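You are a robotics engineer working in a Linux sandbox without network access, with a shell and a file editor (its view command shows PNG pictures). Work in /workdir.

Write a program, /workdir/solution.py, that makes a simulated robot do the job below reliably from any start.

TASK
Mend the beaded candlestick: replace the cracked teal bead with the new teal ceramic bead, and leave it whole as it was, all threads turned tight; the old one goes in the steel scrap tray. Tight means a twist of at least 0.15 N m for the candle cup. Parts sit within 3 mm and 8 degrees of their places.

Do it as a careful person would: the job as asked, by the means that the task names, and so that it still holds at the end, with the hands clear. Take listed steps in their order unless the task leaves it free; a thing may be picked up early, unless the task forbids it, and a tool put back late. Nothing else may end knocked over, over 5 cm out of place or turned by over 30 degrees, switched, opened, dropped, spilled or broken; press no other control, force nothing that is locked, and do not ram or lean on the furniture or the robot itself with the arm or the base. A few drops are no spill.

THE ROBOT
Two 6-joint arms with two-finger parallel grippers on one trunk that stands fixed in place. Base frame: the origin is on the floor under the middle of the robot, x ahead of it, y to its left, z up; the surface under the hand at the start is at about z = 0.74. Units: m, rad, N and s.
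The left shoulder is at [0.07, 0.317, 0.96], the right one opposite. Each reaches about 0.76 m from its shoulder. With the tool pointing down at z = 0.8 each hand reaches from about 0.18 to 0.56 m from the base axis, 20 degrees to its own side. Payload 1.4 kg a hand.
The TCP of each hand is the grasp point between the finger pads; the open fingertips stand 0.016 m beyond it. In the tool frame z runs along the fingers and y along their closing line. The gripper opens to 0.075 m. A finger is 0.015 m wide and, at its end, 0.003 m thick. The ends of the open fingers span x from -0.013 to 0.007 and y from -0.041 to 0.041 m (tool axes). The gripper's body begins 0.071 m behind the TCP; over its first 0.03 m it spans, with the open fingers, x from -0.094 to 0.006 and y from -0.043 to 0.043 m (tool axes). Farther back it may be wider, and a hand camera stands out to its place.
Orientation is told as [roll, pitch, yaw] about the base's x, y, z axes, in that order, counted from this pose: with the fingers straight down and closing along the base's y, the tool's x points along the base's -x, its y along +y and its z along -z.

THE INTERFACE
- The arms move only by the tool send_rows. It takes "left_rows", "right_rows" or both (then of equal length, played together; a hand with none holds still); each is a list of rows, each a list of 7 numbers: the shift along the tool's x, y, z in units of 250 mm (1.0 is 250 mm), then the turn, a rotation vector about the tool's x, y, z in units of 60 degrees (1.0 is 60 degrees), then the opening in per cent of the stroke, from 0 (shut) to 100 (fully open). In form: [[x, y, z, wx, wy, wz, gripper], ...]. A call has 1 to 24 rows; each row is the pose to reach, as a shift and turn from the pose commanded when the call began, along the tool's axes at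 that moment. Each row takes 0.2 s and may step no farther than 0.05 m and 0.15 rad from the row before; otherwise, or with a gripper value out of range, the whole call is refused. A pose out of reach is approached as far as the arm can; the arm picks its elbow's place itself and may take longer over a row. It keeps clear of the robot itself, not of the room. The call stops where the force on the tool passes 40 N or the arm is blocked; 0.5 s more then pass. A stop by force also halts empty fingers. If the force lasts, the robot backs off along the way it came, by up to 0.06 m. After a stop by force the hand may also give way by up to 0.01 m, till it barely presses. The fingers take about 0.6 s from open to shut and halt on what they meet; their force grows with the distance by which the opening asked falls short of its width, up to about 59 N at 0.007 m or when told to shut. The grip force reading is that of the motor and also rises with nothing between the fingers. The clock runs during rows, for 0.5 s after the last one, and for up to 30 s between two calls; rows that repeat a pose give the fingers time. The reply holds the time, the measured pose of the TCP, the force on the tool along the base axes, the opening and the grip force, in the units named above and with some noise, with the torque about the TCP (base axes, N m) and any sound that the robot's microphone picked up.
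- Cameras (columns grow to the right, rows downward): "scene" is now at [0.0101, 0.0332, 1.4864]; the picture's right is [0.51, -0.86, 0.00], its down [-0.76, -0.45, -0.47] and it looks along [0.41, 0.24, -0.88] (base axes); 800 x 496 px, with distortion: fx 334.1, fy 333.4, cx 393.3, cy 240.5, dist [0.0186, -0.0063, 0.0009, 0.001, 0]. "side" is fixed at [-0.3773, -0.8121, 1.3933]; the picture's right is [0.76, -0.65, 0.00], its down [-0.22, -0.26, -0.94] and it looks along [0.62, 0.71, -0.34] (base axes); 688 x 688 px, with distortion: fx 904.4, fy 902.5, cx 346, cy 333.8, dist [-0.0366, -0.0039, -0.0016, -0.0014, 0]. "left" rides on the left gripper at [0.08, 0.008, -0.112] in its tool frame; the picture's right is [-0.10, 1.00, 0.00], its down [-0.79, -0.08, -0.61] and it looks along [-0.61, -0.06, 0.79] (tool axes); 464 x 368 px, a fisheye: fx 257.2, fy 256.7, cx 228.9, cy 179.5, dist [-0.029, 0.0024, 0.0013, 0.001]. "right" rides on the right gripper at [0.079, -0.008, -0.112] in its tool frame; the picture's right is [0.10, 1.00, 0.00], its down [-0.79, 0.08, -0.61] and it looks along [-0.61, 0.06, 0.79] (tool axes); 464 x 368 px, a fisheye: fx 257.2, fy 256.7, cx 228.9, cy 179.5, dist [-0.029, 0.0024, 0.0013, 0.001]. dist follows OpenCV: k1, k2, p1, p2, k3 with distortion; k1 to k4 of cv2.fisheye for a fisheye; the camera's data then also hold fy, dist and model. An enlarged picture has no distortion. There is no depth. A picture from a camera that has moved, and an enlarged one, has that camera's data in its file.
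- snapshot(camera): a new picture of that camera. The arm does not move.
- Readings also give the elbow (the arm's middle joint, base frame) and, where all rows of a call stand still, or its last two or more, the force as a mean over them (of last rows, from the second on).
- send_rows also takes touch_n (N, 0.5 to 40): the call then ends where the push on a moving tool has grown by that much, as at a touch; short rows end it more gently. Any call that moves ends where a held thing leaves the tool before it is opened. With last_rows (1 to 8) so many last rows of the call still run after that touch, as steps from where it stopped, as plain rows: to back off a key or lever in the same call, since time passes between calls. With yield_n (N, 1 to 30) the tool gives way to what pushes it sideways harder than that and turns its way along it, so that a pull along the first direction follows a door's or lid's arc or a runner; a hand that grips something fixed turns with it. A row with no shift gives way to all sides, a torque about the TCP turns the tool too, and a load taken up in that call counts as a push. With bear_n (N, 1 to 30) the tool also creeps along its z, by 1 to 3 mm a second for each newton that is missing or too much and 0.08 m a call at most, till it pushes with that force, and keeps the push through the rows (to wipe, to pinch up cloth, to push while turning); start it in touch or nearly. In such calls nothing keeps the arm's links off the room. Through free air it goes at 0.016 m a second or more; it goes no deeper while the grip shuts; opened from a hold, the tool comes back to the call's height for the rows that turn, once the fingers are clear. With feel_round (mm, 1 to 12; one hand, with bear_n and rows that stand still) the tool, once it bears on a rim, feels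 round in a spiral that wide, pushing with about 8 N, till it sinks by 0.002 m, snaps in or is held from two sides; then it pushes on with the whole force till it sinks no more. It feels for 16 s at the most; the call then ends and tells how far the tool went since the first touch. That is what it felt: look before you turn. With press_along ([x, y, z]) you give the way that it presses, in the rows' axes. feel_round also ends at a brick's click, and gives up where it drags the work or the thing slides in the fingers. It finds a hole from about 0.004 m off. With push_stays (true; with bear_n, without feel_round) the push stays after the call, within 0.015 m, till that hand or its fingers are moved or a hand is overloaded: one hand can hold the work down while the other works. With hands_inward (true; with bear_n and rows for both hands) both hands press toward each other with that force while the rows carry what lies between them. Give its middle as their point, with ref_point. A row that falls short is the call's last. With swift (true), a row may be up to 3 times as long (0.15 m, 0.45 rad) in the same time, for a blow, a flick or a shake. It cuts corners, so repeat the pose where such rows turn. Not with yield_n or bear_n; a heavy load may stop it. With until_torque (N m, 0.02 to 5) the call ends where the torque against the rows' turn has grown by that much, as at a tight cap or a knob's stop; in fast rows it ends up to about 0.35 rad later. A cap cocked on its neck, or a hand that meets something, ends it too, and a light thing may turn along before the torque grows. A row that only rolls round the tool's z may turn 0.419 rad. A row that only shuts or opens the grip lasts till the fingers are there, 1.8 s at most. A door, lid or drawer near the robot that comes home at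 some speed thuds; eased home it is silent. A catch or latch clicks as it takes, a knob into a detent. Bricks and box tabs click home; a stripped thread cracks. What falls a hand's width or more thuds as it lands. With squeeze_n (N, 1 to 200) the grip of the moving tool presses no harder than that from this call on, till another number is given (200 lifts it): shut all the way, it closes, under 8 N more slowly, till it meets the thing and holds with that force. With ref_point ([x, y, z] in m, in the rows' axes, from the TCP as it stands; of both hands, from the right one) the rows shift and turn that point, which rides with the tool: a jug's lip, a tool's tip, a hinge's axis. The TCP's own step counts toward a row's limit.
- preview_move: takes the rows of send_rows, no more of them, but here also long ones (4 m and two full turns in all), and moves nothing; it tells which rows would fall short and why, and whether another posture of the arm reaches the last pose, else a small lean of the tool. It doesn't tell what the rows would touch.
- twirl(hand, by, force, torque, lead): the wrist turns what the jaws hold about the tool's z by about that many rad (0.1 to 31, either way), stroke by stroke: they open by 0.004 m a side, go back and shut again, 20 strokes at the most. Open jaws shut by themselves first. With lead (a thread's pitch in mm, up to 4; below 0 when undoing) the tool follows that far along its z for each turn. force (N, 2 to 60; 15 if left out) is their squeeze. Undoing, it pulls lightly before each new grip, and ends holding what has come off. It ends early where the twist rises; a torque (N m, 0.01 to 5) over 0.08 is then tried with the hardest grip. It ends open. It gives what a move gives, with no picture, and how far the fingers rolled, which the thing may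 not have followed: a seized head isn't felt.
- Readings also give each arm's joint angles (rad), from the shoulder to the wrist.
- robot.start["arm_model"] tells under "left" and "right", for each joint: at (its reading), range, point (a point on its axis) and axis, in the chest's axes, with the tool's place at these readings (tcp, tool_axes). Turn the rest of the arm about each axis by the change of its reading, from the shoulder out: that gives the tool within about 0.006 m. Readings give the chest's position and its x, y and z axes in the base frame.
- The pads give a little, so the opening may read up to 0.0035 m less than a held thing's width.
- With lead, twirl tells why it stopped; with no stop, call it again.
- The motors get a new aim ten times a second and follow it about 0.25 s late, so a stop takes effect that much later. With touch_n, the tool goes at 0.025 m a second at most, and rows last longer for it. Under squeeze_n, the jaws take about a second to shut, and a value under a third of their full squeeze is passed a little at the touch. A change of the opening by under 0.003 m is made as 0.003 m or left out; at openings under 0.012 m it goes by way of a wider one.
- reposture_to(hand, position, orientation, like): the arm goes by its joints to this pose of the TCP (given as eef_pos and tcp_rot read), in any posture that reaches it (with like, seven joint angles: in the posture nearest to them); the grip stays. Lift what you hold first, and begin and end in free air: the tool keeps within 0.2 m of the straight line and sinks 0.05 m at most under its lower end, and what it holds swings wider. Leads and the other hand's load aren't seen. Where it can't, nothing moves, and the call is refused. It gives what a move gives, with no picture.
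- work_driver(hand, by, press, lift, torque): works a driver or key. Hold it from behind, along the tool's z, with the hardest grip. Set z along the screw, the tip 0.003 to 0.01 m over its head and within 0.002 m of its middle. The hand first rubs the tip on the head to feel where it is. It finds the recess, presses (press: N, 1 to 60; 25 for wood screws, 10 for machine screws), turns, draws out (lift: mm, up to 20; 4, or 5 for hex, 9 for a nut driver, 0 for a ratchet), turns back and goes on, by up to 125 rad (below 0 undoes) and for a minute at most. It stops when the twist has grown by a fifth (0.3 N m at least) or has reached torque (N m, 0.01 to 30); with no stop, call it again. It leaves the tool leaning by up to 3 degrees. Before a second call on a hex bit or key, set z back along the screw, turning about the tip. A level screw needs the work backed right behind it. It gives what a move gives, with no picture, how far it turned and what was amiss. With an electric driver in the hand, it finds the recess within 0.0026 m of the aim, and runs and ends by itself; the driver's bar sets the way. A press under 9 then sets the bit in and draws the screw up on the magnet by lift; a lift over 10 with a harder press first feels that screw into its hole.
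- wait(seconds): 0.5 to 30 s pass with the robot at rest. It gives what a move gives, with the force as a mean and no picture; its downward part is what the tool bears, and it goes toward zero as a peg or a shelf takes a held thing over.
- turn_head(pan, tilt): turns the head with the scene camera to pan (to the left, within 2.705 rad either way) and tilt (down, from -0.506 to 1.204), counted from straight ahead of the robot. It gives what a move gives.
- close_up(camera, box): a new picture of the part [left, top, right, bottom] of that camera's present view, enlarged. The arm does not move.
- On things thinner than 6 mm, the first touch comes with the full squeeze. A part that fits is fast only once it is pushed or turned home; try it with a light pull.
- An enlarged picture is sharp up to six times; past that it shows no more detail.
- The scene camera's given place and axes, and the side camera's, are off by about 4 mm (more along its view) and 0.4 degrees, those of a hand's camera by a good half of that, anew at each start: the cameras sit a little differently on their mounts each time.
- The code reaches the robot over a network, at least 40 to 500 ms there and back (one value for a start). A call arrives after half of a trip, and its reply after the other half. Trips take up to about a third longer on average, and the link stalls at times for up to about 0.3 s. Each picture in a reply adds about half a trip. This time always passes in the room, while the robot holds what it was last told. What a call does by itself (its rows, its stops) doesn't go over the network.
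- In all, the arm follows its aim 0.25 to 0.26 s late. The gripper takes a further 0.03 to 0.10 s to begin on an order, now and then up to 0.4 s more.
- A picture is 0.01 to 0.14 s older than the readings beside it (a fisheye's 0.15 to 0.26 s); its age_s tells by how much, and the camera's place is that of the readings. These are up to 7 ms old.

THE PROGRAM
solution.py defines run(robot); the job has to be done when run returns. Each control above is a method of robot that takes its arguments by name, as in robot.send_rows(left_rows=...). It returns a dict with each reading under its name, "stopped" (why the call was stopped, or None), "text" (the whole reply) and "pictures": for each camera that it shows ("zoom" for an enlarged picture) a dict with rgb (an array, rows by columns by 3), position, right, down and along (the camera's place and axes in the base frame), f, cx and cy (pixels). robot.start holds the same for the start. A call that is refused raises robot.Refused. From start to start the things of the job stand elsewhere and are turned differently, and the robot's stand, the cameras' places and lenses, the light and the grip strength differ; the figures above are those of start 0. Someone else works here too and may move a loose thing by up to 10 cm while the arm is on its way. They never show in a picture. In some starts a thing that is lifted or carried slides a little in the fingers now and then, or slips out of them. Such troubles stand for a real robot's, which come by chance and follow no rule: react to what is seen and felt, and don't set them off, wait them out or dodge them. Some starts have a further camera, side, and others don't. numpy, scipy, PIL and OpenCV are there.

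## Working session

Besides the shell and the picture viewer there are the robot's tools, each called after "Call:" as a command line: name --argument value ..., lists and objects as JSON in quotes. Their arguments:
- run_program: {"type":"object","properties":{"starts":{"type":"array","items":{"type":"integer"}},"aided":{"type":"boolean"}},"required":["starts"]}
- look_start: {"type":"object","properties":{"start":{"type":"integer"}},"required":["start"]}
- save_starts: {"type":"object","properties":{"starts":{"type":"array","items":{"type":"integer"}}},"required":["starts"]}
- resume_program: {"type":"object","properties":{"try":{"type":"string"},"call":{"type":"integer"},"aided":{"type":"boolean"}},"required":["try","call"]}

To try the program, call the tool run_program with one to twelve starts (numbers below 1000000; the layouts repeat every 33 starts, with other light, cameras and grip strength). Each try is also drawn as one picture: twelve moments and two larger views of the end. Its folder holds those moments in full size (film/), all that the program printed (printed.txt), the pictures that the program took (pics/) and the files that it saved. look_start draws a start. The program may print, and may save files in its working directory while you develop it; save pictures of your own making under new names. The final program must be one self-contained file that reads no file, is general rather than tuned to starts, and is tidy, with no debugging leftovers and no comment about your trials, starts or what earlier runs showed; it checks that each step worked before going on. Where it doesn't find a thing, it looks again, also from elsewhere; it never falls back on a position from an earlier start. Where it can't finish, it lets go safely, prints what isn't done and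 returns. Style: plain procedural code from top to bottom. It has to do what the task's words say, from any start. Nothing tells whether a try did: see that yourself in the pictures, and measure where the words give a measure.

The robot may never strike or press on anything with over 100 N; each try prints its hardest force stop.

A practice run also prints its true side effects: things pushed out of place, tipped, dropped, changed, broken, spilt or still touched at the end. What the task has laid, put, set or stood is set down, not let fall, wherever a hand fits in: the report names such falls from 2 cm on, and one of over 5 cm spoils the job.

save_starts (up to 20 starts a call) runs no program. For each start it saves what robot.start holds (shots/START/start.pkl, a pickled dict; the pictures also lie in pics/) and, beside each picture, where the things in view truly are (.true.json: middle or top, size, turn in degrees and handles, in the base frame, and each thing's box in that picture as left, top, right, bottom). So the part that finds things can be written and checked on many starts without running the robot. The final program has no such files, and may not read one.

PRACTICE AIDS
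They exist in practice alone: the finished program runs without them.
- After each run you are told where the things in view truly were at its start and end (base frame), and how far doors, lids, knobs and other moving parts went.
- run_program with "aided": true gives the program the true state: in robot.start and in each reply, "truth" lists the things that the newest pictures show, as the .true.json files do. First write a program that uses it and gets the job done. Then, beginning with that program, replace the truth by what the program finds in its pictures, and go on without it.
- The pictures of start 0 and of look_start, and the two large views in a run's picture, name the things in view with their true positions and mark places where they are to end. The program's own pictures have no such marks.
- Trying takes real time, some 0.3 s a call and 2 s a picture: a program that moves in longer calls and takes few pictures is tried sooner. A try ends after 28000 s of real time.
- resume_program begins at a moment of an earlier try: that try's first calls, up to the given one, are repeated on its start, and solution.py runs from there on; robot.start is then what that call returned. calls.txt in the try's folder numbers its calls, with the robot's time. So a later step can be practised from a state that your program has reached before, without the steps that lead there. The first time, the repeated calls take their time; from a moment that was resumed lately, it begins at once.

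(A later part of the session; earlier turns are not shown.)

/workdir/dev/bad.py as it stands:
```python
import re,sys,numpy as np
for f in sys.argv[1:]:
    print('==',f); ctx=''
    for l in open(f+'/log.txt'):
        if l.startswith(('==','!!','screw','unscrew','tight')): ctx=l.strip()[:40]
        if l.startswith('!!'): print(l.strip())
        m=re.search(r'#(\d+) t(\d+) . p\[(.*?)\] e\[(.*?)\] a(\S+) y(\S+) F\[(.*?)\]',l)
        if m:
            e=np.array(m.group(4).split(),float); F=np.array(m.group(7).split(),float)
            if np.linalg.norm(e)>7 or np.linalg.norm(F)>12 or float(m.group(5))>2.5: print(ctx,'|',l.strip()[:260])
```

Call:
run_program --starts '[3,25,2,13,6,9,5,28]' --aided true

```text
start 3: the program ran to its end; ended at 619 s after 355 calls; force stops 0; side effects: none; picture: runs/022_start3/film.png
truly, at the start (base frame, m): candlestick foot middle [0.302, 0.135, 0.817], turned -96.0 degrees; blue ceramic bead middle [0.302, 0.135, 0.774], turned -96.0 degrees; brass spacer middle [0.302, 0.135, 0.793], turned -96.0 degrees; teal ceramic bead middle [0.468, 0.277, 0.755], turned 176.0 degrees; brass spacer middle [0.302, 0.135, 0.836], turned -96.0 degrees; red melon bead middle [0.302, 0.135, 0.853], turned -96.0 degrees; white ceramic bead middle [0.302, 0.135, 0.874], turned -96.0 degrees; candle cup middle [0.302, 0.135, 0.902], turned -96.0 degrees; cracked teal bead middle [0.302, 0.135, 0.814], turned -96.0 degrees; w scrap tray top [0.44, -0.1, 0.744], turned -90.0 degrees; steel scrap tray middle [0.44, -0.1, 0.75], turned -90.0 degrees; leaflet middle [0.659, 0.124, 0.873], turned -82.0 degrees; pack of steel rods middle [0.825, -0.28, 0.77], turned -87.0 degrees
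truly, at the end (base frame, m): candlestick foot middle [0.299, 0.141, 0.817], turned -85.0 degrees; blue ceramic bead middle [0.299, 0.141, 0.774], turned -85.0 degrees; brass spacer middle [0.299, 0.141, 0.793], turned -85.0 degrees; teal ceramic bead middle [0.299, 0.141, 0.814], turned -151.0 degrees; brass spacer middle [0.299, 0.141, 0.836], turned -85.0 degrees; red melon bead middle [0.298, 0.141, 0.853], turned -86.0 degrees; white ceramic bead middle [0.299, 0.142, 0.874], turned -85.0 degrees; candle cup middle [0.299, 0.141, 0.902], turned -86.0 degrees; cracked teal bead middle [0.445, -0.101, 0.759], turned -74.0 degrees; w scrap tray top [0.44, -0.1, 0.744], turned -90.0 degrees
Looking again, because the cup part is not where it was.
Done: the new bead is on, the cup is tight and the cracked bead is in the tray.

start 25: the program ran to its end; ended at 830 s after 408 calls; force stops 0; side effects: none; picture: runs/022_start25/film.png
truly, at the start (base frame, m): candlestick foot middle [0.454, -0.085, 0.817], turned -74.0 degrees; blue ceramic bead middle [0.454, -0.085, 0.774], turned -74.0 degrees; brass spacer middle [0.454, -0.085, 0.793], turned -74.0 degrees; teal ceramic bead middle [0.529, 0.11, 0.755], turned 150.0 degrees; brass spacer middle [0.454, -0.085, 0.836], turned -74.0 degrees; red melon bead middle [0.454, -0.085, 0.853], turned -74.0 degrees; white ceramic bead middle [0.454, -0.085, 0.874], turned -74.0 degrees; candle cup middle [0.454, -0.085, 0.902], turned -74.0 degrees; cracked teal bead middle [0.454, -0.085, 0.814], turned -74.0 degrees; w scrap tray top [0.311, -0.311, 0.744], turned -135.0 degrees; steel scrap tray middle [0.311, -0.311, 0.75], turned -135.0 degrees; leaflet middle [0.665, -0.297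, 0.873], turned -145.0 degrees
truly, at the end (base frame, m): candlestick foot middle [0.453, -0.09, 0.817], turned -72.0 degrees; blue ceramic bead middle [0.453, -0.09, 0.774], turned -72.0 degrees; brass spacer middle [0.453, -0.09, 0.793], turned -72.0 degrees; teal ceramic bead middle [0.453, -0.091, 0.814], turned 158.0 degrees; brass spacer middle [0.453, -0.089, 0.836], turned -92.0 degrees; red melon bead middle [0.453, -0.09, 0.853], turned -78.0 degrees; white ceramic bead middle [0.453, -0.091, 0.874], turned -73.0 degrees; candle cup middle [0.453, -0.09, 0.902], turned -176.0 degrees; cracked teal bead middle [0.311, -0.313, 0.759], turned -122.0 degrees; w scrap tray top [0.311, -0.311, 0.744], turned -135.0 degrees; steel scrap tray middle [0.311, -0.311, 0.75], turned -135.0 degrees; pack of steel rods middle [0.456, -0.711, 0.77], turned -132.0 degrees
Done: the new bead is on, the cup is tight and the cracked bead is in the tray.

start 2: the program ran to its end; ended at 578 s after 332 calls; force stops 0; side effects: none; picture: runs/022_start2/film.png
truly, at the start (base frame, m): candlestick foot middle [0.41, 0.248, 0.817], turned -114.0 degrees; blue ceramic bead middle [0.41, 0.248, 0.774], turned -114.0 degrees; brass spacer middle [0.41, 0.248, 0.793], turned -114.0 degrees; teal ceramic bead middle [0.45, 0.106, 0.755], turned -110.0 degrees; brass spacer middle [0.41, 0.248, 0.836], turned -114.0 degrees; red melon bead middle [0.41, 0.248, 0.853], turned -114.0 degrees; white ceramic bead middle [0.41, 0.248, 0.874], turned -114.0 degrees; candle cup middle [0.41, 0.248, 0.902], turned -114.0 degrees; cracked teal bead middle [0.41, 0.248, 0.814], turned -114.0 degrees; w scrap tray top [0.54, -0.1, 0.744], turned -90.0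 degrees; steel scrap tray middle [0.54, -0.1, 0.75], turned -90.0 degrees
truly, at the end (base frame, m): candlestick foot middle [0.409, 0.246, 0.817], turned -113.0 degrees; blue ceramic bead middle [0.409, 0.246, 0.774], turned -113.0 degrees; brass spacer middle [0.41, 0.247, 0.793], turned -114.0 degrees; teal ceramic bead middle [0.409, 0.247, 0.814], turned -141.0 degrees; brass spacer middle [0.41, 0.246, 0.836], turned -116.0 degrees; red melon bead middle [0.409, 0.246, 0.853], turned -160.0 degrees; white ceramic bead middle [0.41, 0.247, 0.874], turned -115.0 degrees; candle cup middle [0.409, 0.246, 0.902], turned -137.0 degrees; cracked teal bead middle [0.537, -0.094, 0.759], turned -144.0 degrees; w scrap tray top [0.54, -0.1, 0.744], turned -90.0 degrees
Done: the new bead is on, the cup is tight and the cracked bead is in the tray.

start 13: the program ran to its end; ended at 661 s after 362 calls; force stops 0; side effects: none; picture: runs/022_start13/film.png
truly, at the start (base frame, m): candlestick foot middle [0.542, 0.15, 0.817], turned -53.0 degrees; blue ceramic bead middle [0.542, 0.15, 0.774], turned -53.0 degrees; brass spacer middle [0.542, 0.15, 0.793], turned -53.0 degrees; teal ceramic bead middle [0.487, 0.427, 0.755], turned -25.0 degrees; brass spacer middle [0.542, 0.15, 0.836], turned -53.0 degrees; red melon bead middle [0.542, 0.15, 0.853], turned -53.0 degrees; white ceramic bead middle [0.542, 0.15, 0.874], turned -53.0 degrees; candle cup middle [0.542, 0.15, 0.902], turned -53.0 degrees; cracked teal bead middle [0.542, 0.15, 0.814], turned -53.0 degrees; w scrap tray top [0.54, -0.05, 0.744], turned -90.0 degrees; steel scrap tray middle [0.54, -0.05, 0.75], turned -90.0 degrees
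truly, at the end (base frame, m): candlestick foot middle [0.539, 0.151, 0.817], turned -54.0 degrees; blue ceramic bead middle [0.539, 0.151, 0.774], turned -54.0 degrees; brass spacer middle [0.539, 0.151, 0.793], turned -54.0 degrees; teal ceramic bead middle [0.538, 0.152, 0.814], turned -108.0 degrees; brass spacer middle [0.538, 0.152, 0.836], turned -54.0 degrees; red melon bead middle [0.538, 0.151, 0.853], turned -55.0 degrees; white ceramic bead middle [0.538, 0.151, 0.874], turned -55.0 degrees; candle cup middle [0.539, 0.151, 0.902], turned -27.0 degrees; cracked teal bead middle [0.533, -0.037, 0.759], turned -68.0 degrees; w scrap tray top [0.54, -0.05, 0.744], turned -90.0 degrees
Done: the new bead is on, the cup is tight and the cracked bead is in the tray.

start 6: the program ran to its end; ended at 636 s after 363 calls; force stops 0; side effects: none; picture: runs/022_start6/film.png
truly, at the start (base frame, m): candlestick foot middle [0.411, 0.102, 0.817], turned -101.0 degrees; blue ceramic bead middle [0.411, 0.102, 0.774], turned -101.0 degrees; brass spacer middle [0.411, 0.102, 0.793], turned -101.0 degrees; teal ceramic bead middle [0.304, 0.103, 0.755], turned 142.0 degrees; brass spacer middle [0.411, 0.102, 0.836], turned -101.0 degrees; red melon bead middle [0.411, 0.102, 0.853], turned -101.0 degrees; white ceramic bead middle [0.411, 0.102, 0.874], turned -101.0 degrees; candle cup middle [0.411, 0.102, 0.902], turned -101.0 degrees; cracked teal bead middle [0.411, 0.102, 0.814], turned -101.0 degrees; w scrap tray top [0.44, -0.15, 0.744], turned -90.0 degrees; steel scrap tray middle [0.44, -0.15, 0.75], turned -90.0 degrees; leaflet middle [0.69, 0.171, 0.873], turned -86.0 degrees
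truly, at the end (base frame, m): candlestick foot middle [0.415, 0.104, 0.817], turned -101.0 degrees; blue ceramic bead middle [0.415, 0.104, 0.774], turned -102.0 degrees; brass spacer middle [0.415, 0.104, 0.793], turned -102.0 degrees; teal ceramic bead middle [0.416, 0.104, 0.814], turned -138.0 degrees; brass spacer middle [0.416, 0.104, 0.836], turned -102.0 degrees; red melon bead middle [0.415, 0.105, 0.853], turned -103.0 degrees; white ceramic bead middle [0.416, 0.105, 0.874], turned -102.0 degrees; candle cup middle [0.415, 0.104, 0.902], turned -88.0 degrees; cracked teal bead middle [0.437, -0.143, 0.759], turned -125.0 degrees; w scrap tray top [0.44, -0.15, 0.744], turned -90.0 degrees
Done: the new bead is on, the cup is tight and the cracked bead is in the tray.

start 9: the program ran to its end; ended at 740 s after 395 calls; force stops 0; side effects: none; picture: runs/022_start9/film.png
truly, at the start (base frame, m): candlestick foot middle [0.449, 0.007, 0.817], turned -13.0 degrees; blue ceramic bead middle [0.449, 0.007, 0.774], turned -13.0 degrees; brass spacer middle [0.449, 0.007, 0.793], turned -13.0 degrees; teal ceramic bead middle [0.411, 0.162, 0.755], turned -55.0 degrees; brass spacer middle [0.449, 0.007, 0.836], turned -13.0 degrees; red melon bead middle [0.449, 0.007, 0.853], turned -13.0 degrees; white ceramic bead middle [0.449, 0.007, 0.874], turned -13.0 degrees; candle cup middle [0.449, 0.007, 0.902], turned -13.0 degrees; cracked teal bead middle [0.449, 0.007, 0.814], turned -13.0 degrees; w scrap tray top [0.49, -0.2, 0.744], turned -90.0 degrees; steel scrap tray middle [0.49, -0.2, 0.75], turned -90.0 degrees
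truly, at the end (base frame, m): candlestick foot middle [0.447, 0.007, 0.817], turned -13.0 degrees; blue ceramic bead middle [0.447, 0.007, 0.774], turned -13.0 degrees; brass spacer middle [0.447, 0.007, 0.793], turned -13.0 degrees; teal ceramic bead middle [0.446, 0.007, 0.814], turned -31.0 degrees; brass spacer middle [0.447, 0.008, 0.836], turned -14.0 degrees; red melon bead middle [0.447, 0.008, 0.853], turned -14.0 degrees; white ceramic bead middle [0.447, 0.007, 0.874], turned -14.0 degrees; candle cup middle [0.447, 0.007, 0.902], turned 9.0 degrees; cracked teal bead middle [0.496, -0.193, 0.759], turned -126.0 degrees; w scrap tray top [0.49, -0.2, 0.744], turned -90.0 degrees
Done: the new bead is on, the cup is tight and the cracked bead is in the tray.

start 5: the program ran to its end; ended at 762 s after 427 calls; force stops 0; side effects: none; picture: runs/022_start5/film.png
truly, at the start (base frame, m): candlestick foot middle [0.451, 0.18, 0.817], turned -99.0 degrees; blue ceramic bead middle [0.451, 0.18, 0.774], turned -99.0 degrees; brass spacer middle [0.451, 0.18, 0.793], turned -99.0 degrees; teal ceramic bead middle [0.494, 0.386, 0.755], turned 157.0 degrees; brass spacer middle [0.451, 0.18, 0.836], turned -99.0 degrees; red melon bead middle [0.451, 0.18, 0.853], turned -99.0 degrees; white ceramic bead middle [0.451, 0.18, 0.874], turned -99.0 degrees; candle cup middle [0.451, 0.18, 0.902], turned -99.0 degrees; cracked teal bead middle [0.451, 0.18, 0.814], turned -99.0 degrees; w scrap tray top [0.59, -0.05, 0.744], turned -90.0 degrees; steel scrap tray middle [0.59, -0.05, 0.75], turned -90.0 degrees
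truly, at the end (base frame, m): candlestick foot middle [0.448, 0.182, 0.817], turned -98.0 degrees; blue ceramic bead middle [0.448, 0.182, 0.774], turned -99.0 degrees; brass spacer middle [0.448, 0.182, 0.793], turned -99.0 degrees; teal ceramic bead middle [0.448, 0.182, 0.814], turned 63.0 degrees; brass spacer middle [0.448, 0.182, 0.836], turned -99.0 degrees; red melon bead middle [0.448, 0.182, 0.853], turned -96.0 degrees; white ceramic bead middle [0.448, 0.181, 0.874], turned -69.0 degrees; candle cup middle [0.448, 0.182, 0.902], turned -72.0 degrees; cracked teal bead middle [0.591, -0.05, 0.759], turned -51.0 degrees; w scrap tray top [0.59, -0.05, 0.744], turned -90.0 degrees
Looking again, because the hand fell short of its aim.
Looking again, because the hand fell short of its aim.
Looking again, because the hand fell short of its aim.
Looking again, because the hand fell short of its aim.
Done: the new bead is on, the cup is tight and the cracked bead is in the tray.

start 28: the program ran to its end; ended at 662 s after 376 calls; force stops 0; side effects: none; picture: runs/022_start28/film.png
truly, at the start (base frame, m): candlestick foot middle [0.472, 0.232, 0.817], turned -97.0 degrees; blue ceramic bead middle [0.472, 0.232, 0.774], turned -97.0 degrees; brass spacer middle [0.472, 0.232, 0.793], turned -97.0 degrees; teal ceramic bead middle [0.581, 0.131, 0.755], turned 127.0 degrees; brass spacer middle [0.472, 0.232, 0.836], turned -97.0 degrees; red melon bead middle [0.472, 0.232, 0.853], turned -97.0 degrees; white ceramic bead middle [0.472, 0.232, 0.874], turned -97.0 degrees; candle cup middle [0.472, 0.232, 0.902], turned -97.0 degrees; cracked teal bead middle [0.472, 0.232, 0.814], turned -97.0 degrees; w scrap tray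 top [0.59, -0.05, 0.744], turned -90.0 degrees; steel scrap tray middle [0.59, -0.05, 0.75], turned -90.0 degrees
truly, at the end (base frame, m): candlestick foot middle [0.474, 0.235, 0.817], turned -99.0 degrees; blue ceramic bead middle [0.474, 0.235, 0.774], turned -99.0 degrees; brass spacer middle [0.474, 0.235, 0.793], turned -100.0 degrees; teal ceramic bead middle [0.474, 0.234, 0.814], turned 90.0 degrees; brass spacer middle [0.474, 0.235, 0.836], turned -99.0 degrees; red melon bead middle [0.474, 0.234, 0.853], turned -100.0 degrees; white ceramic bead middle [0.474, 0.235, 0.874], turned -100.0 degrees; candle cup middle [0.474, 0.235, 0.902], turned -82.0 degrees; cracked teal bead middle [0.592, -0.044, 0.759], turned -118.0 degrees; w scrap tray top [0.59, -0.05, 0.744], turned -90.0 degrees
Done: the new bead is on, the cup is tight and the cracked bead is in the tray.
```

```bash
cd /workdir; python3 dev/bad.py runs/022_* | cut -c1-200; grep -a -B12 -A3 MISHAP runs/022_start5/log.txt | cut -c1-420 | head -70
```

```text
== runs/022_start13
== shift stick [551. 146. 740.] [420. 17 | #15 t31 l p[529.5 155.6 916.8] e[-8.4  2.5 -9.1] a2.3 y-17 F[ -2   1 -10] Tz-0.05 g28.6/44
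== shift stick [551. 146. 740.] [420. 17 | #16 t34 l p[407.8 174.3 917.4] e[-8.   2.6 -5.5] a2.0 y-17 F[  4  -2 -11] Tz-0.01 g28.6/45
== shift stick [551. 146. 740.] [420. 17 | #18 t37 l p[428.5 167.6 921.6] e[16.4 -5.2  6.4] a4.3 y-17 F[ 0  0 -2] Tz-0.01 g75.1/0
unscrew 1 142.76 False | #33 t66 l p[414.8 171.2 911.6] e[-0.6 -0.7 -3. ] a0.9 y82 F[ 0  4 18] Tz-0.05 g28.2/44 {'bear_n': 15}
== set old left [524. -32. 741.] [-0.62  | #168 t322 l p[517.2 -27.  817.2] e[-0.1  0.6 -8. ] a0.4 y-36 F[-6  5  0] Tz0.03 g55.8/0
screw 10 144.24 | #320 t586 l p[414.5 171.8 912.8] e[-0.5 -0.6 -2.2] a0.6 y-54 F[ 1 -1 21] Tz0.06 g28.2/45 {'until_torque': 0.45, 'bear_n': 20}
screw 11 143.70 | #328 t602 l p[414.  172.3 913.1] e[-0.4  0.8 -2.7] a0.4 y-54 F[ 3 -2 20] Tz0.04 g28.6/45 {'until_torque': 0.45, 'bear_n': 20}
== shift stick [413. 173. 739.] [542. 15 | #352 t642 l p[404.9 173.1 919.9] e[-6.6  0.5 -7.3] a1.9 y-20 F[ -2   0 -14] Tz-0.01 g28.6/45
== shift stick [413. 173. 739.] [542. 15 | #353 t645 l p[538.5 153.6 927.5] e[-0.6  0.1  3.3] a0.3 y-20 F[  7  -2 -10] Tz0.04 g28.6/45
== shift stick [413. 173. 739.] [542. 15 | #356 t650 l p[545.9 151.6 961. ] e[ 6.9 -2.   5.8] a2.7 y-20 F[-6  2 -1] Tz0.05 g74.5/0
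== runs/022_start2
unscrew 1 142.75 False | #20 t40 l p[407.6 246.  911.6] e[-0.5 -1.4 -2.2] a0.9 y94 F[ 1  2 17] Tz-0.03 g28.6/50 {'bear_n': 15}
== set spacer left [390. 425. 739.] [0.3 | #139 t257 l p[388.5 424.6 798.5] e[-1.5 -0.4 -6.9] a0.3 y21 F[ 0  1 -1] Tz-0.01 g38.5/0
screw 11 143.83 | #310 t543 l p[406.9 244.6 913.6] e[ 0.  -0.7 -2.3] a0.6 y-43 F[-1  0 19] Tz0.10 g28.3/49 {'until_torque': 0.45, 'bear_n': 20}
== runs/022_start25
== shift stick [453. -88. 740.] [ 390. - | #16 t35 r p[456.6 -79.4 922.6] e[ 4.1 -2.4 -8.2] a1.3 y-61 F[ -4  -2 -11] Tz-0.01 g28.1/53
== shift stick [453. -88. 740.] [ 390. - | #17 t38 r p[ 389.4 -117.8  927.4] e[ 0.3 -2.8 -0.4] a0.6 y-61 F[  5   2 -11] Tz-0.02 g28.1/53
== shift stick [453. -88. 740.] [ 390. - | #19 t41 r p[ 385.6 -110.8  924.8] e[-3.9  4.2  4.1] a1.9 y-60 F[-2 -1  0] Tz-0.01 g74.9/0
unscrew 1 142.95 False | #34 t76 r p[ 389.  -118.6  914. ] e[-0.1 -0.4 -2.4] a0.6 y132 F[ 0  3 18] Tz-0.09 g28.5/55 {'bear_n': 15}
screw 10 143.89 | #358 t731 r p[ 389.1 -120.7  915.1] e[-1.3 -0.  -2.8] a0.2 y-6 F[ 5  2 21] Tz0.01 g28.1/55 {'until_torque': 0.45, 'bear_n': 20}
screw 11 143.49 | #366 t748 r p[ 389.3 -119.6  913.6] e[-0.7 -0.1 -3.7] a0.6 y-5 F[ 2  1 22] Tz0.10 g28.5/55 {'until_torque': 0.45, 'bear_n': 20}
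screw 12 143.12 | #374 t764 r p[ 389.6 -120.6  912.8] e[-1.  -0.5 -3.4] a0.4 y-5 F[ 1  0 21] Tz0.10 g28.1/55 {'until_torque': 0.45, 'bear_n': 20}
== shift stick [ 389. -120.  740.] [453. | #398 t810 r p[ 395.3 -123.5  921.9] e[ 4.6 -1.9 -6.1] a1.3 y-40 F[ -2  -1 -12] Tz-0.02 g28.1/55
== shift stick [ 389. -120.  740.] [453. | #399 t812 r p[455.9 -79.2 924.3] e[ 2.3 -0.9 -0.7] a0.6 y-40 F[ -9  -4 -14] Tz0.00 g28.1/55
== runs/022_start28
== shift stick [466. 235. 740.] [435. 23 | #15 t27 l p[479.5 237.7 916.6] e[ 4.3  3.2 -7.9] a1.3 y37 F[ -2   0 -12] Tz0.01 g28.4/51
== shift stick [466. 235. 740.] [435. 23 | #18 t31 l p[432.7 227.3 920. ] e[-4.6 -4.7  5.5] a2.0 y37 F[1 0 0] Tz-0.02 g75.1/0
unscrew 1 142.78 False | #33 t59 l p[438.1 232.6 914.4] e[-0.2 -1.4 -2.1] a0.7 y93 F[ 2  2 17] Tz-0.02 g28.1/50 {'bear_n': 15}
== set old left [576. -34. 742.] [-0.58  | #168 t316 l p[573.3 -32.8 783.4] e[ 6.3 -4.   6.4] a1.7 y-33 F[ 4 -3  4] Tz-0.01 g41.3/38
screw 10 143.85 | #333 t592 l p[436.3 234.4 912.7] e[-1.1 -0.2 -3. ] a0.6 y-44 F[ 6 -2 21] Tz0.06 g28.1/51 {'until_torque': 0.45, 'bear_n': 20}
screw 11 143.45 | #341 t607 l p[436.1 235.2 913.4] e[-1.7  0.8 -2.8] a0.6 y-44 F[ 4 -2 22] Tz0.10 g28.6/51 {'until_torque': 0.45, 'bear_n': 20}
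== shift stick [436. 234. 740.] [474. 23 | #366 t646 l p[439.  238.  920.4] e[ 3.   5.1 -6.5] a1.4 y59 F[  1   0 -12] Tz0.03 g28.4/51
== shift stick [436. 234. 740.] [474. 23 | #367 t648 l p[474.6 235.5 922.8] e[ 1.1  1.3 -1.1] a0.5 y59 F[ -8   0 -14] Tz0.02 g28.4/50
== shift stick [436. 234. 740.] [474. 23 | #369 t651 l p[471.5 228.9 920.9] e[-1.9 -5.4  4.4] a1.8 y59 F[ 3 -1  1] Tz0.03 g75.1/0
== runs/022_start3
unscrew 1 143.28 False | #20 t42 l p[303.8 141.9 915.2] e[-0.5 -0.9 -2.9] a0.7 y70 F[-2  6 17] Tz-0.07 g28.1/49 {'bear_n': 15}
!! MISHAP the cup part is not where it was
screw 10 144.14 | #325 t566 l p[301.  149.8 916.6] e[-0.9  1.3 -2.3] a0.1 y-66 F[ 2 -3 23] Tz0.06 g28.5/46 {'until_torque': 0.45, 'bear_n': 20}
screw 11 143.96 | #333 t580 l p[301.4 149.  916.6] e[-0.9  0.7 -1.2] a0.3 y-65 F[ 1 -1 21] Tz0.04 g28.1/49 {'until_torque': 0.45, 'bear_n': 20}
== runs/022_start5
== shift stick [447. 182. 740.] [420. 18 | #15 t28 l p[450.5 187.2 920. ] e[ 0.8 -0.5 -7. ] a0.2 y-17 F[ -2   1 -12] Tz-0.03 g28.8/53
unscrew 1 142.99 False | #33 t59 l p[421.8 185.6 911.8] e[-1.9 -1.5 -3.4] a0.8 y86 F[ 3  0 15] Tz-0.03 g28.2/53 {'bear_n': 15}
== take off white | #114 t227 l p[421.4 193.8 951.2] e[-0.4  7.5 23.3] a0.4 y-16 F[-4  2 -2] Tz-0.02 g46.5/0
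== take off red | #130 t253 l p[440.3 219.1 951. ] e[17.6 31.5 21.4] a0.4 y27 F[-2  1 -1] Tz-0.02 g52.7/0
!! MISHAP the hand fell short of its aim
== set old left [405. -55. 739.] [-2.35  | #173 t330 l p[418.  165.2 949.2] e[ 70.6 149.   -0.2] a0.7 y-4 F[ 3 -1  0] Tz0.04 g41.2/36
!! MISHAP the hand fell short of its aim
== set old left [525. 320. 739.] [-1.51  | #175 t333 l p[432.7 196.3 946.1] e[ -92.3 -123.7  123.2] a0.8 y-21 F[ 1 -1 -1] Tz0.02 g41.2/36
!! MISHAP the hand fell short of its aim
== set old left [390. 575. 739.] [1.89 0 | #177 t335 l p[438.7 223.8 949.1] e[  58.2 -343.3   33. ] a1.0 y-12 F[0 0 0] Tz-0.03 g41.2/36
!! MISHAP the hand fell short of its aim
== set old right [588. -47. 741.] [0.85  | #223 t422 r p[590.6 -47.9 833.7] e[5.5 3.3 7.4] a1.5 y49 F[-7 -4  0] Tz0.00 g42.2/37
== set old right [588. -47. 741.] [0.85  | #228 t430 r p[580.7 -53.9 807.3] e[ -6.3  -4.9 -10.8] a2.1 y49 F[-6 -3 -1] Tz-0.03 g55.8/0
== pick white left [508. 255. 739.] [1.4 | #286 t526 l p[510.6 255.2 824.6] e[ 2.6 -0.2  7.3] a0.5 y83 F[0 1 1] Tz0.01 g47.1/0
screw 11 143.78 | #392 t711 l p[422.3 185.7 914. ] e[ 0.5 -1.5 -1.2] a1.5 y-51 F[ 6 -1 22] Tz0.23 g28.2/53 {'until_torque': 0.45, 'bear_n': 20}
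== shift stick [422. 186. 740.] [450. 18 | #417 t747 l p[420.  186.1 920.1] e[ 0.   0.  -6.7] a0.5 y6 F[ -4   2 -13] Tz0.01 g28.2/53
== shift stick [422. 186. 740.] [450. 18 | #418 t748 l p[446.4 187.7 923.5] e[-1.2 -0.4 -0.3] a0.1 y5 F[ -9   2 -14] Tz-0.04 g28.2/52
== runs/022_start6
== shift stick [414.  99. 740.] [405. 14 | #16 t30 l p[415.5  97.3 920.3] e[ 2.9 -2.8 -8.8] a0.8 y-30 F[ -3   2 -12] Tz-0.01 g28.1/54
== shift stick [414.  99. 740.] [405. 14 | #17 t31 l p[407.8 138.  925.6] e[ 1.6 -1.2 -0.5] a0.5 y-29 F[  5  -2 -11] Tz0.01 g28.1/53
== shift stick [414.  99. 740.] [405. 14 | #19 t34 l p[400.9 143.8 921.1] e[-5.6  4.2  2.6] a1.7 y-30 F[ 2 -2 -1] Tz0.00 g74.9/0
unscrew 1 142.82 False | #34 t61 l p[405.  137.4 913.3] e[-0.8 -0.7 -3.7] a0.9 y78 F[ 1  2 17] Tz-0.07 g28.7/54 {'bear_n': 15}
== set old left [ 430. -140.  742.] [-0. | #168 t310 l p[ 426.3 -131.6  816.7] e[  1.5   2.  -10.2] a0.2 y-50 F[-5  6  1] Tz-0.01 g54.8/0
screw 10 143.98 | #319 t564 l p[404.8 138.9 914.2] e[-0.1  0.3 -2.5] a0.8 y-59 F[ 5 -2 22] Tz0.00 g28.1/54 {'until_torque': 0.45, 'bear_n': 20}
screw 11 143.68 | #328 t580 l p[404.6 139.1 912. ] e[-0.4  0.5 -2.6] a0.6 y-59 F[ 0 -1 20] Tz0.06 g28.7/54 {'until_torque': 0.45, 'bear_n': 20}
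== shift stick [404. 137. 740.] [411. 10 | #353 t620 l p[408.8 134.5 919.3] e[ 5.4 -2.2 -8. ] a0.9 y-25 F[ -3   1 -12] Tz0.00 g28.7/54
== shift stick [404. 137. 740.] [411. 10 | #354 t621 l p[413.9 101.1 923.5] e[ 2.1 -0.2 -0.8] a0.6 y-26 F[ -8   4 -13] Tz-0.02 g28.7/54
== shift stick [404. 137. 740.] [411. 10 | #356 t624 l p[405.2 105.4 920.6] e[-7.1  3.2  3. ] a1.6 y-25 F[ 3 -2  0] Tz0.03 g74.9/0
== runs/022_start9
== shift stick [451.   7. 740.] [345.  5 | #16 t31 l p[444.2  23.9 912.5] e[-4.9  2.9 -8.4] a2.1 y-37 F[ -4   1 -11] Tz-0.04 g28.6/55
== shift stick [451.   7. 740.] [345.  5 | #17 t34 l p[338.3  56.4 916.4] e[-4.4  3.9 -1.5] a1.2 y-37 F[  5  -4 -11] Tz-0.02 g28.6/55
== shift stick [451.   7. 740.] [345.  5 | #19 t37 l p[351.8  44.  915.6] e[10.2 -9.2  5.7] a3.6 y-37 F[ 0 -1  0] Tz-0.01 g74.6/0
unscrew 1 143.44 False | #34 t66 l p[339.4  51.9 913.4] e[-1.8 -0.4 -2.1] a0.7 y61 F[ 0  2 15] Tz-0.06 g28.2/55 {'bear_n': 15}
screw 10 144.19 | #351 t665 l p[334.5  57.4 913.9] e[-1.   0.  -1.6] a0.6 y-75 F[ 1 -1 20] Tz0.08 g28.6/55 {'until_torque': 0.45, 'bear_n': 20}
screw 11 143.76 | #359 t680 l p[334.9  57.5 911.7] e[-0.   0.4 -2.2] a0.9 y-75 F[ 2 -2 21] Tz0.05 g28.1/55 {'until_torque': 0.45, 'bear_n': 20}
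== shift stick [334.  58. 739.] [451.  1 | #384 t720 l p[327.9  63.4 919.4] e[-4.7  4.8 -6.4] a2.0 y-41 F[  0   0 -13] Tz0.04 g28.3/54
== shift stick [334.  58. 739.] [451.  1 | #385 t723 l p[449.2  20.8 924.6] e[0.7 0.8 1.7] a0.4 y-41 F[ -7   6 -14] Tz0.04 g28.3/54
== shift stick [334.  58. 739.] [451.  1 | #388 t728 l p[454.6  13.2 960.3] e[ 6.1 -6.7  6.5] a3.2 y-42 F[ 2 -1  1] Tz0.01 g75.0/0
    #123 t242 l p[511.  258.3 839.7] e[ 1.  -1.7  2.3] a0.4 y84 F[1 0 0] Tz-0.01 g26.7/36   
    #124 t243 l p[509.8 259.9 816. ] e[-0.2 -0.1 -1.3] a0.1 y84 F[-6 -1  0] Tz-0.01 g26.7/36   
      TRUE white ceramic bead [0.509 0.251 0.81 ] tilt 0 yaw 4.0
   held white [-0.7 -0.  16.1] was [-0.4  0.  16.5] tilt [-0.1 -0. ]
   is white score 0.63 colour 0.75
    #126 t245 l p[509.9 259.4 763.4] e[-0.1  0.1 -0.7] a0.1 y84 F[0 0 1] Tz0.01 g26.7/37   
    #127 t246 l p[509.4 259.5 755.5] e[-0.6  0.2  0.4] a0.2 y84 F[2 0 1] Tz-0.03 g26.7/36   
    #128 t248 l p[510.9 259.3 756.4] e[ 1.5 -0.2  0.8] a0.0 y84 F[-2  0  0] Tz-0.02 g39.7/0   
    #129 t249 l p[509.1 261.2 802.4] e[-0.9  1.9 -3.6] a0.0 y84 F[ 0  0 -1] Tz0.00 g39.7/0   
== take off red
    #130 t253 l p[440.3 219.1 951. ] e[17.6 31.5 21.4] a0.4 y27 F[-2  1 -1] Tz-0.02 g52.7/0   
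  TEXT ['left hand out of reach, approached as far as the arm can: row 15 (row 15: joint 4 at its end (1 is at the shoulder); short by 0.003 m and 0.052 rad)', "left joints allow a turn about the tool's z of: [0.175, -1.396]"]
!! MISHAP the hand fell short of its aim
    #131 t257 l p[150.9 530.8 996. ] e[ 1.   0.8 -3.4] a0.4 y-0 F[1 2 2] Tz0.00 g52.7/0   
      TRUE white ceramic bead [0.508 0.251 0.749] tilt 0 yaw 4.0
survey real 329 cpu 9
--
   top old [-0.38 -0.22 59.37] expected 59.0
   is old score 0.72 colour 0.94
    #168 t321 l p[422.7 187.7 845.8] e[ 0.7 -0.1  0.9] a0.2 y11 F[0 1 1] Tz0.05 g60.8/0   
   stick [422.3 186.5 738.7] 0.62
   top old [-0.07 -0.11 58.86] expected 59.0
   is old score 0.71 colour 1.00
    #170 t322 l p[422.3 186.7 831.8] e[ 0.1  0.3 -0.4] a0.4 y11 F[ 3 -1  0] Tz0.00 g60.8/0   
    #171 t324 l p[422.2 186.3 831.5] e[-0.1 -0.4 -0.3] a0.0 y11 F[0 0 0] Tz0.02 g41.2/36 {'squeeze_n': 40}  
    #172 t326 l p[423.  185.8 944.9] e[ 0.8 -0.6  0.6] a0.1 y11 F[-2  1 -4] Tz-0.02 g41.2/36   
== set old left [405. -55. 739.] [-2.35  0.  ]
    #173 t330 l p[418.  165.2 949.2] e[ 70.6 149.   -0.2] a0.7 y-4 F[ 3 -1  0] Tz0.04 g41.2/36   
  TEXT ['left hand out of reach, approached as far as the arm can: row 4 (row 4: joint 4 at its end (1 is at the shoulder); short by 0.005 m and 0.052 rad)', "left joints allow a turn about the tool's z of: [2.269, -1.92]"]
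!! MISHAP the hand fell short of its aim
    #174 t331 l p[418.  165.8 948.8] e[-0.   0.5 -0.6] a0.1 y-4 F[1 0 0] Tz0.02 g41.2/36   
== set old left [525. 320. 739.] [-1.51  0.  ]
    #175 t333 l p[432.7 196.3 946.1] e[ -92.3 -123.7  123.2] a0.8 y-21 F[ 1 -1 -1] Tz0.02 g41.2/36   
  TEXT ['left hand out of reach, approached as far as the arm can: row 4 (row 4: joint 4 at its end (1 is at the shoulder); short by 0.012 m and 0.105 rad)', "left joints allow a turn about the tool's z of: [1.92, -2.269]"]
!! MISHAP the hand fell short of its aim
    #176 t334 l p[431.7 196.1 947.2] e[-1.  -0.1 -2.1] a0.0 y-22 F[ 7 -2  1] Tz-0.05 g41.2/36   
== set old left [390. 575. 739.] [1.89 0.  ]
    #177 t335 l p[438.7 223.8 949.1] e[  58.2 -343.3   33. ] a1.0 y-12 F[0 0 0] Tz-0.03 g41.2/36   
  TEXT ['left hand out of reach, approached as far as the arm can: row 3 (row 3: joint 4 at its end (1 is at the shoulder); short by 0.009 m and 0.052 rad)', "left joints allow a turn about the tool's z of: [1.92, -2.094]"]
!! MISHAP the hand fell short of its aim
== set old left [525. 320. 739.] [1.59 0.  ]
    #178 t341 l p[523.3 320.9 843.5] e[-1.7  0.9  0.6] a0.6 y91 F[-3  0 -1] Tz0.02 g41.2/37   
    #179 t342 l p[524.6 320.  822.6] e[-0.4  0.  -0.2] a0.2 y91 F[-8  0 -1] Tz0.02 g41.2/36   
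```

```bash
cd /workdir; grep -a -B8 -A22 MISHAP runs/022_start3/log.txt | cut -c1-220; grep -a calib runs/022_start5/log.txt; grep -a -E 'tight\?' runs/022_*/log.txt; grep -a -E '^== (set|pick)' runs/022_start{25,28,9,5}/log.txt | cut -d/ -f2- | cut -c5-80 | grep -E 'old|new'
```

```text
   stick [299.7 146.9 741.8] 0.72
   top white [  0.12   0.61 124.59] expected 125.0
   is white score 0.67 colour 0.93
== pick cup left [390. 215. 742.] [-0.25  0.  ] [0. 0. 1.]
    #239 t406 l p[389.6 217.2 837.4] e[-0.4  2.2  2.9] a0.7 y-14 F[-1  0  1] Tz-0.02 g47.7/0   
      TRUE candle cup [0.382 0.272 0.759] tilt 0 yaw -73.0
   rests cup [-0.47  0.84 -0.26] s0.11 h0.00 | [-0.94  0.04 -0.33] s0.10 h0.00 | [-0. -0.  1.] s0.07 h0.00 | [-0.83  0.48 -0.28] s0.09 h0.00 || up s0.07 h0.00
   is cup score 0.11 colour 0.00
!! MISHAP the cup part is not where it was
    #241 t413 l p[ 151.2  530.5 1000.7] e[ 1.2  0.5 -0.9] a0.4 y0 F[0 2 2] Tz0.00 g47.7/0   
survey real 471 cpu 14
spot stick [300.4 147.3 743.5] 0.65 0.65 5
spot tray [441.1 -92.5 741.6] 90.0 1.00
   rests cup [0. 0. 1.] s0.10 h0.00 | [-0.   -0.96 -0.27] s0.11 h0.00 | [ 0.48 -0.83 -0.27] s0.11 h0.00 | [ 0.85  0.49 -0.2 ] s0.10 h0.00 || up s0.10 h0.00
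   is cup score 0.10 colour 0.00
spot cup [390. 215. 742.] 1 None
   rests old [ 0. -0.  1.] s0.72 h0.50 | [-0.9   0.42  0.14] s0.61 h0.00 | [ 1.   -0.03 -0.07] s0.50 h0.00 | [ 0.88  0.47 -0.09] s0.41 h0.00 || up s0.72 h0.50
   is old score 0.72 colour 0.89
spot old [438. -94. 744.] 1 [448.5 -93.  744.5]
   rests cup [ 0. -0.  1.] s0.64 h0.00 | [ 0.  0. -1.] s0.37 h0.00 | [-0.5  -0.33  0.8 ] s0.33 h0.00 | [ 0.79  0.53 -0.31] s0.31 h0.00 || up s0.64 h0.00
   is cup score 0.64 colour 1.00
spot cup [386. 285. 742.] 31 [384.  280.8 742.4]
== pick cup left [384. 281. 742.] [-0.06  0.  ] [0. 0. 1.]
    #248 t426 l p[382.9 278.7 836.3] e[-1.2 -2.1  1.8] a0.4 y-4 F[0 1 0] Tz-0.03 g47.7/0   
   rests cup [ 0.   -0.01  1.  ] s0.66 h0.00 | [-0.48  0.23  0.85] s0.31 h0.00 | [-0.57 -0.01  0.82] s0.29 h0.00 | [-0.  0. -1.] s0.24 h0.00 || up s0.66 h0.00
   is cup score 0.66 colour 1.00
   at [383.8 280.1 740.4] [ 0.   -0.01  1.  ]
    #250 t430 l p[385.6 279.7 785.7] e[ 1.8 -0.4  0.3] a0.1 y-3 F[0 0 2] Tz-0.01 g47.7/0   
   at [383.7 280.1 740.1] [-0.   -0.01  1.  ]
   is cup score 0.66 colour 1.00
    #252 t431 l p[383.1 280.2 773.5] e[-0.5  0.1  0.4] a0.2 y-3 F[-3 -1  1] Tz0.02 g47.7/0   
calib [0. 0. 0. 0. 0. 0.] [-0.9  1.6  5. ] [-0.02  0.03 -0.01] [447.4 182.3 740. ] rms 0.41
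calib [-0.   -0.22 -0.2  -4.54 -0.74 -0.02] [-0.8  1.6  5.1] [-0.01 -0.03 -0.01] [443.1 175.9 739.2] rms 0.64
calib [ 0.   -0.24 -0.2  -4.49 -0.09  3.87] [-0.5  2.   5.3] [ 0.23 -0.13 -0.04] [442.5 175.4 739.1] rms 0.76
calib [ 0.   -0.23 -0.22 -4.57 -0.11  3.98] [-0.5  1.9  5.2] [ 0.16 -0.1  -0.06] [442.8 174.7 739.4] rms 0.81
calib [0. 0. 0. 0. 0. 0.] [0.3 0.1 2.9] [ 0.    0.03 -0.  ] [419.8 180.  739.4] rms 0.23
runs/022_start13/log.txt:tight? 142.68 True turned 0.02
runs/022_start2/log.txt:tight? 143.11 True turned 0.01
runs/022_start25/log.txt:tight? 142.55 True turned 0.02
runs/022_start28/log.txt:tight? 142.92 True turned 0.04
runs/022_start3/log.txt:tight? 142.71 True turned 0.23
runs/022_start5/log.txt:tight? 142.73 True turned 0.27
runs/022_start6/log.txt:tight? 142.74 True turned 0.03
runs/022_start9/log.txt:tight? 142.83 True turned 0.03
start25/log.txt:== set old right [ 308. -306.  742.] [-0.42  0.  ]
start25/log.txt:== pick new right [526. 106. 740.] [0.72 0.6 ] [0. 0. 1.]
start25/log.txt:== set new right [ 495. -160.  740.] [1.11 0.6 ]
start25/log.txt:== pick new right [ 495. -160.  740.] [0.71 0.  ] [0. 0. 1.]
start28/log.txt:== set old left [576. -34. 742.] [-0.58  0.6 ]
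start28/log.txt:== pick new left [571. 134. 740.] [0.09 0.3 ] [0. 0. 1.]
start28/log.txt:== set new left [495. 125. 740.] [-0.38  0.3 ]
start28/log.txt:== pick new left [495. 125. 740.] [0.02 0.  ] [0. 0. 1.]
start9/log.txt:== set old left [405. -40. 739.] [-2.33  0.  ]
start9/log.txt:== pick old right [405. -40. 739.] [0.65 0.  ] [0. 0. 1.]
start9/log.txt:== set old right [ 495. -190.  741.] [0.25 0.  ]
start9/log.txt:== pick new left [413. 161. 740.] [-1.17  0.  ] [0. 0. 1.]
start5/log.txt:== set old left [405. -55. 739.] [-2.35  0.  ]
start5/log.txt:== set old left [525. 320. 739.] [-1.51  0.  ]
start5/log.txt:== set old left [390. 575. 739.] [1.89 0.  ]
start5/log.txt:== set old left [525. 320. 739.] [1.59 0.  ]
start5/log.txt:== pick old left [524. 316. 739.] [0.03 0.15] [0. 0. 1.]
start5/log.txt:== set old left [420. -10. 739.] [-0.71  0.15]
start5/log.txt:== pick old right [420. -10. 739.] [0.68 0.  ] [0. 0. 1.]
start5/log.txt:== set old right [588. -47. 741.] [0.85 0.45]
start5/log.txt:== pick new left [493. 391. 739.] [1.76 0.  ] [0. 0. 1.]
```

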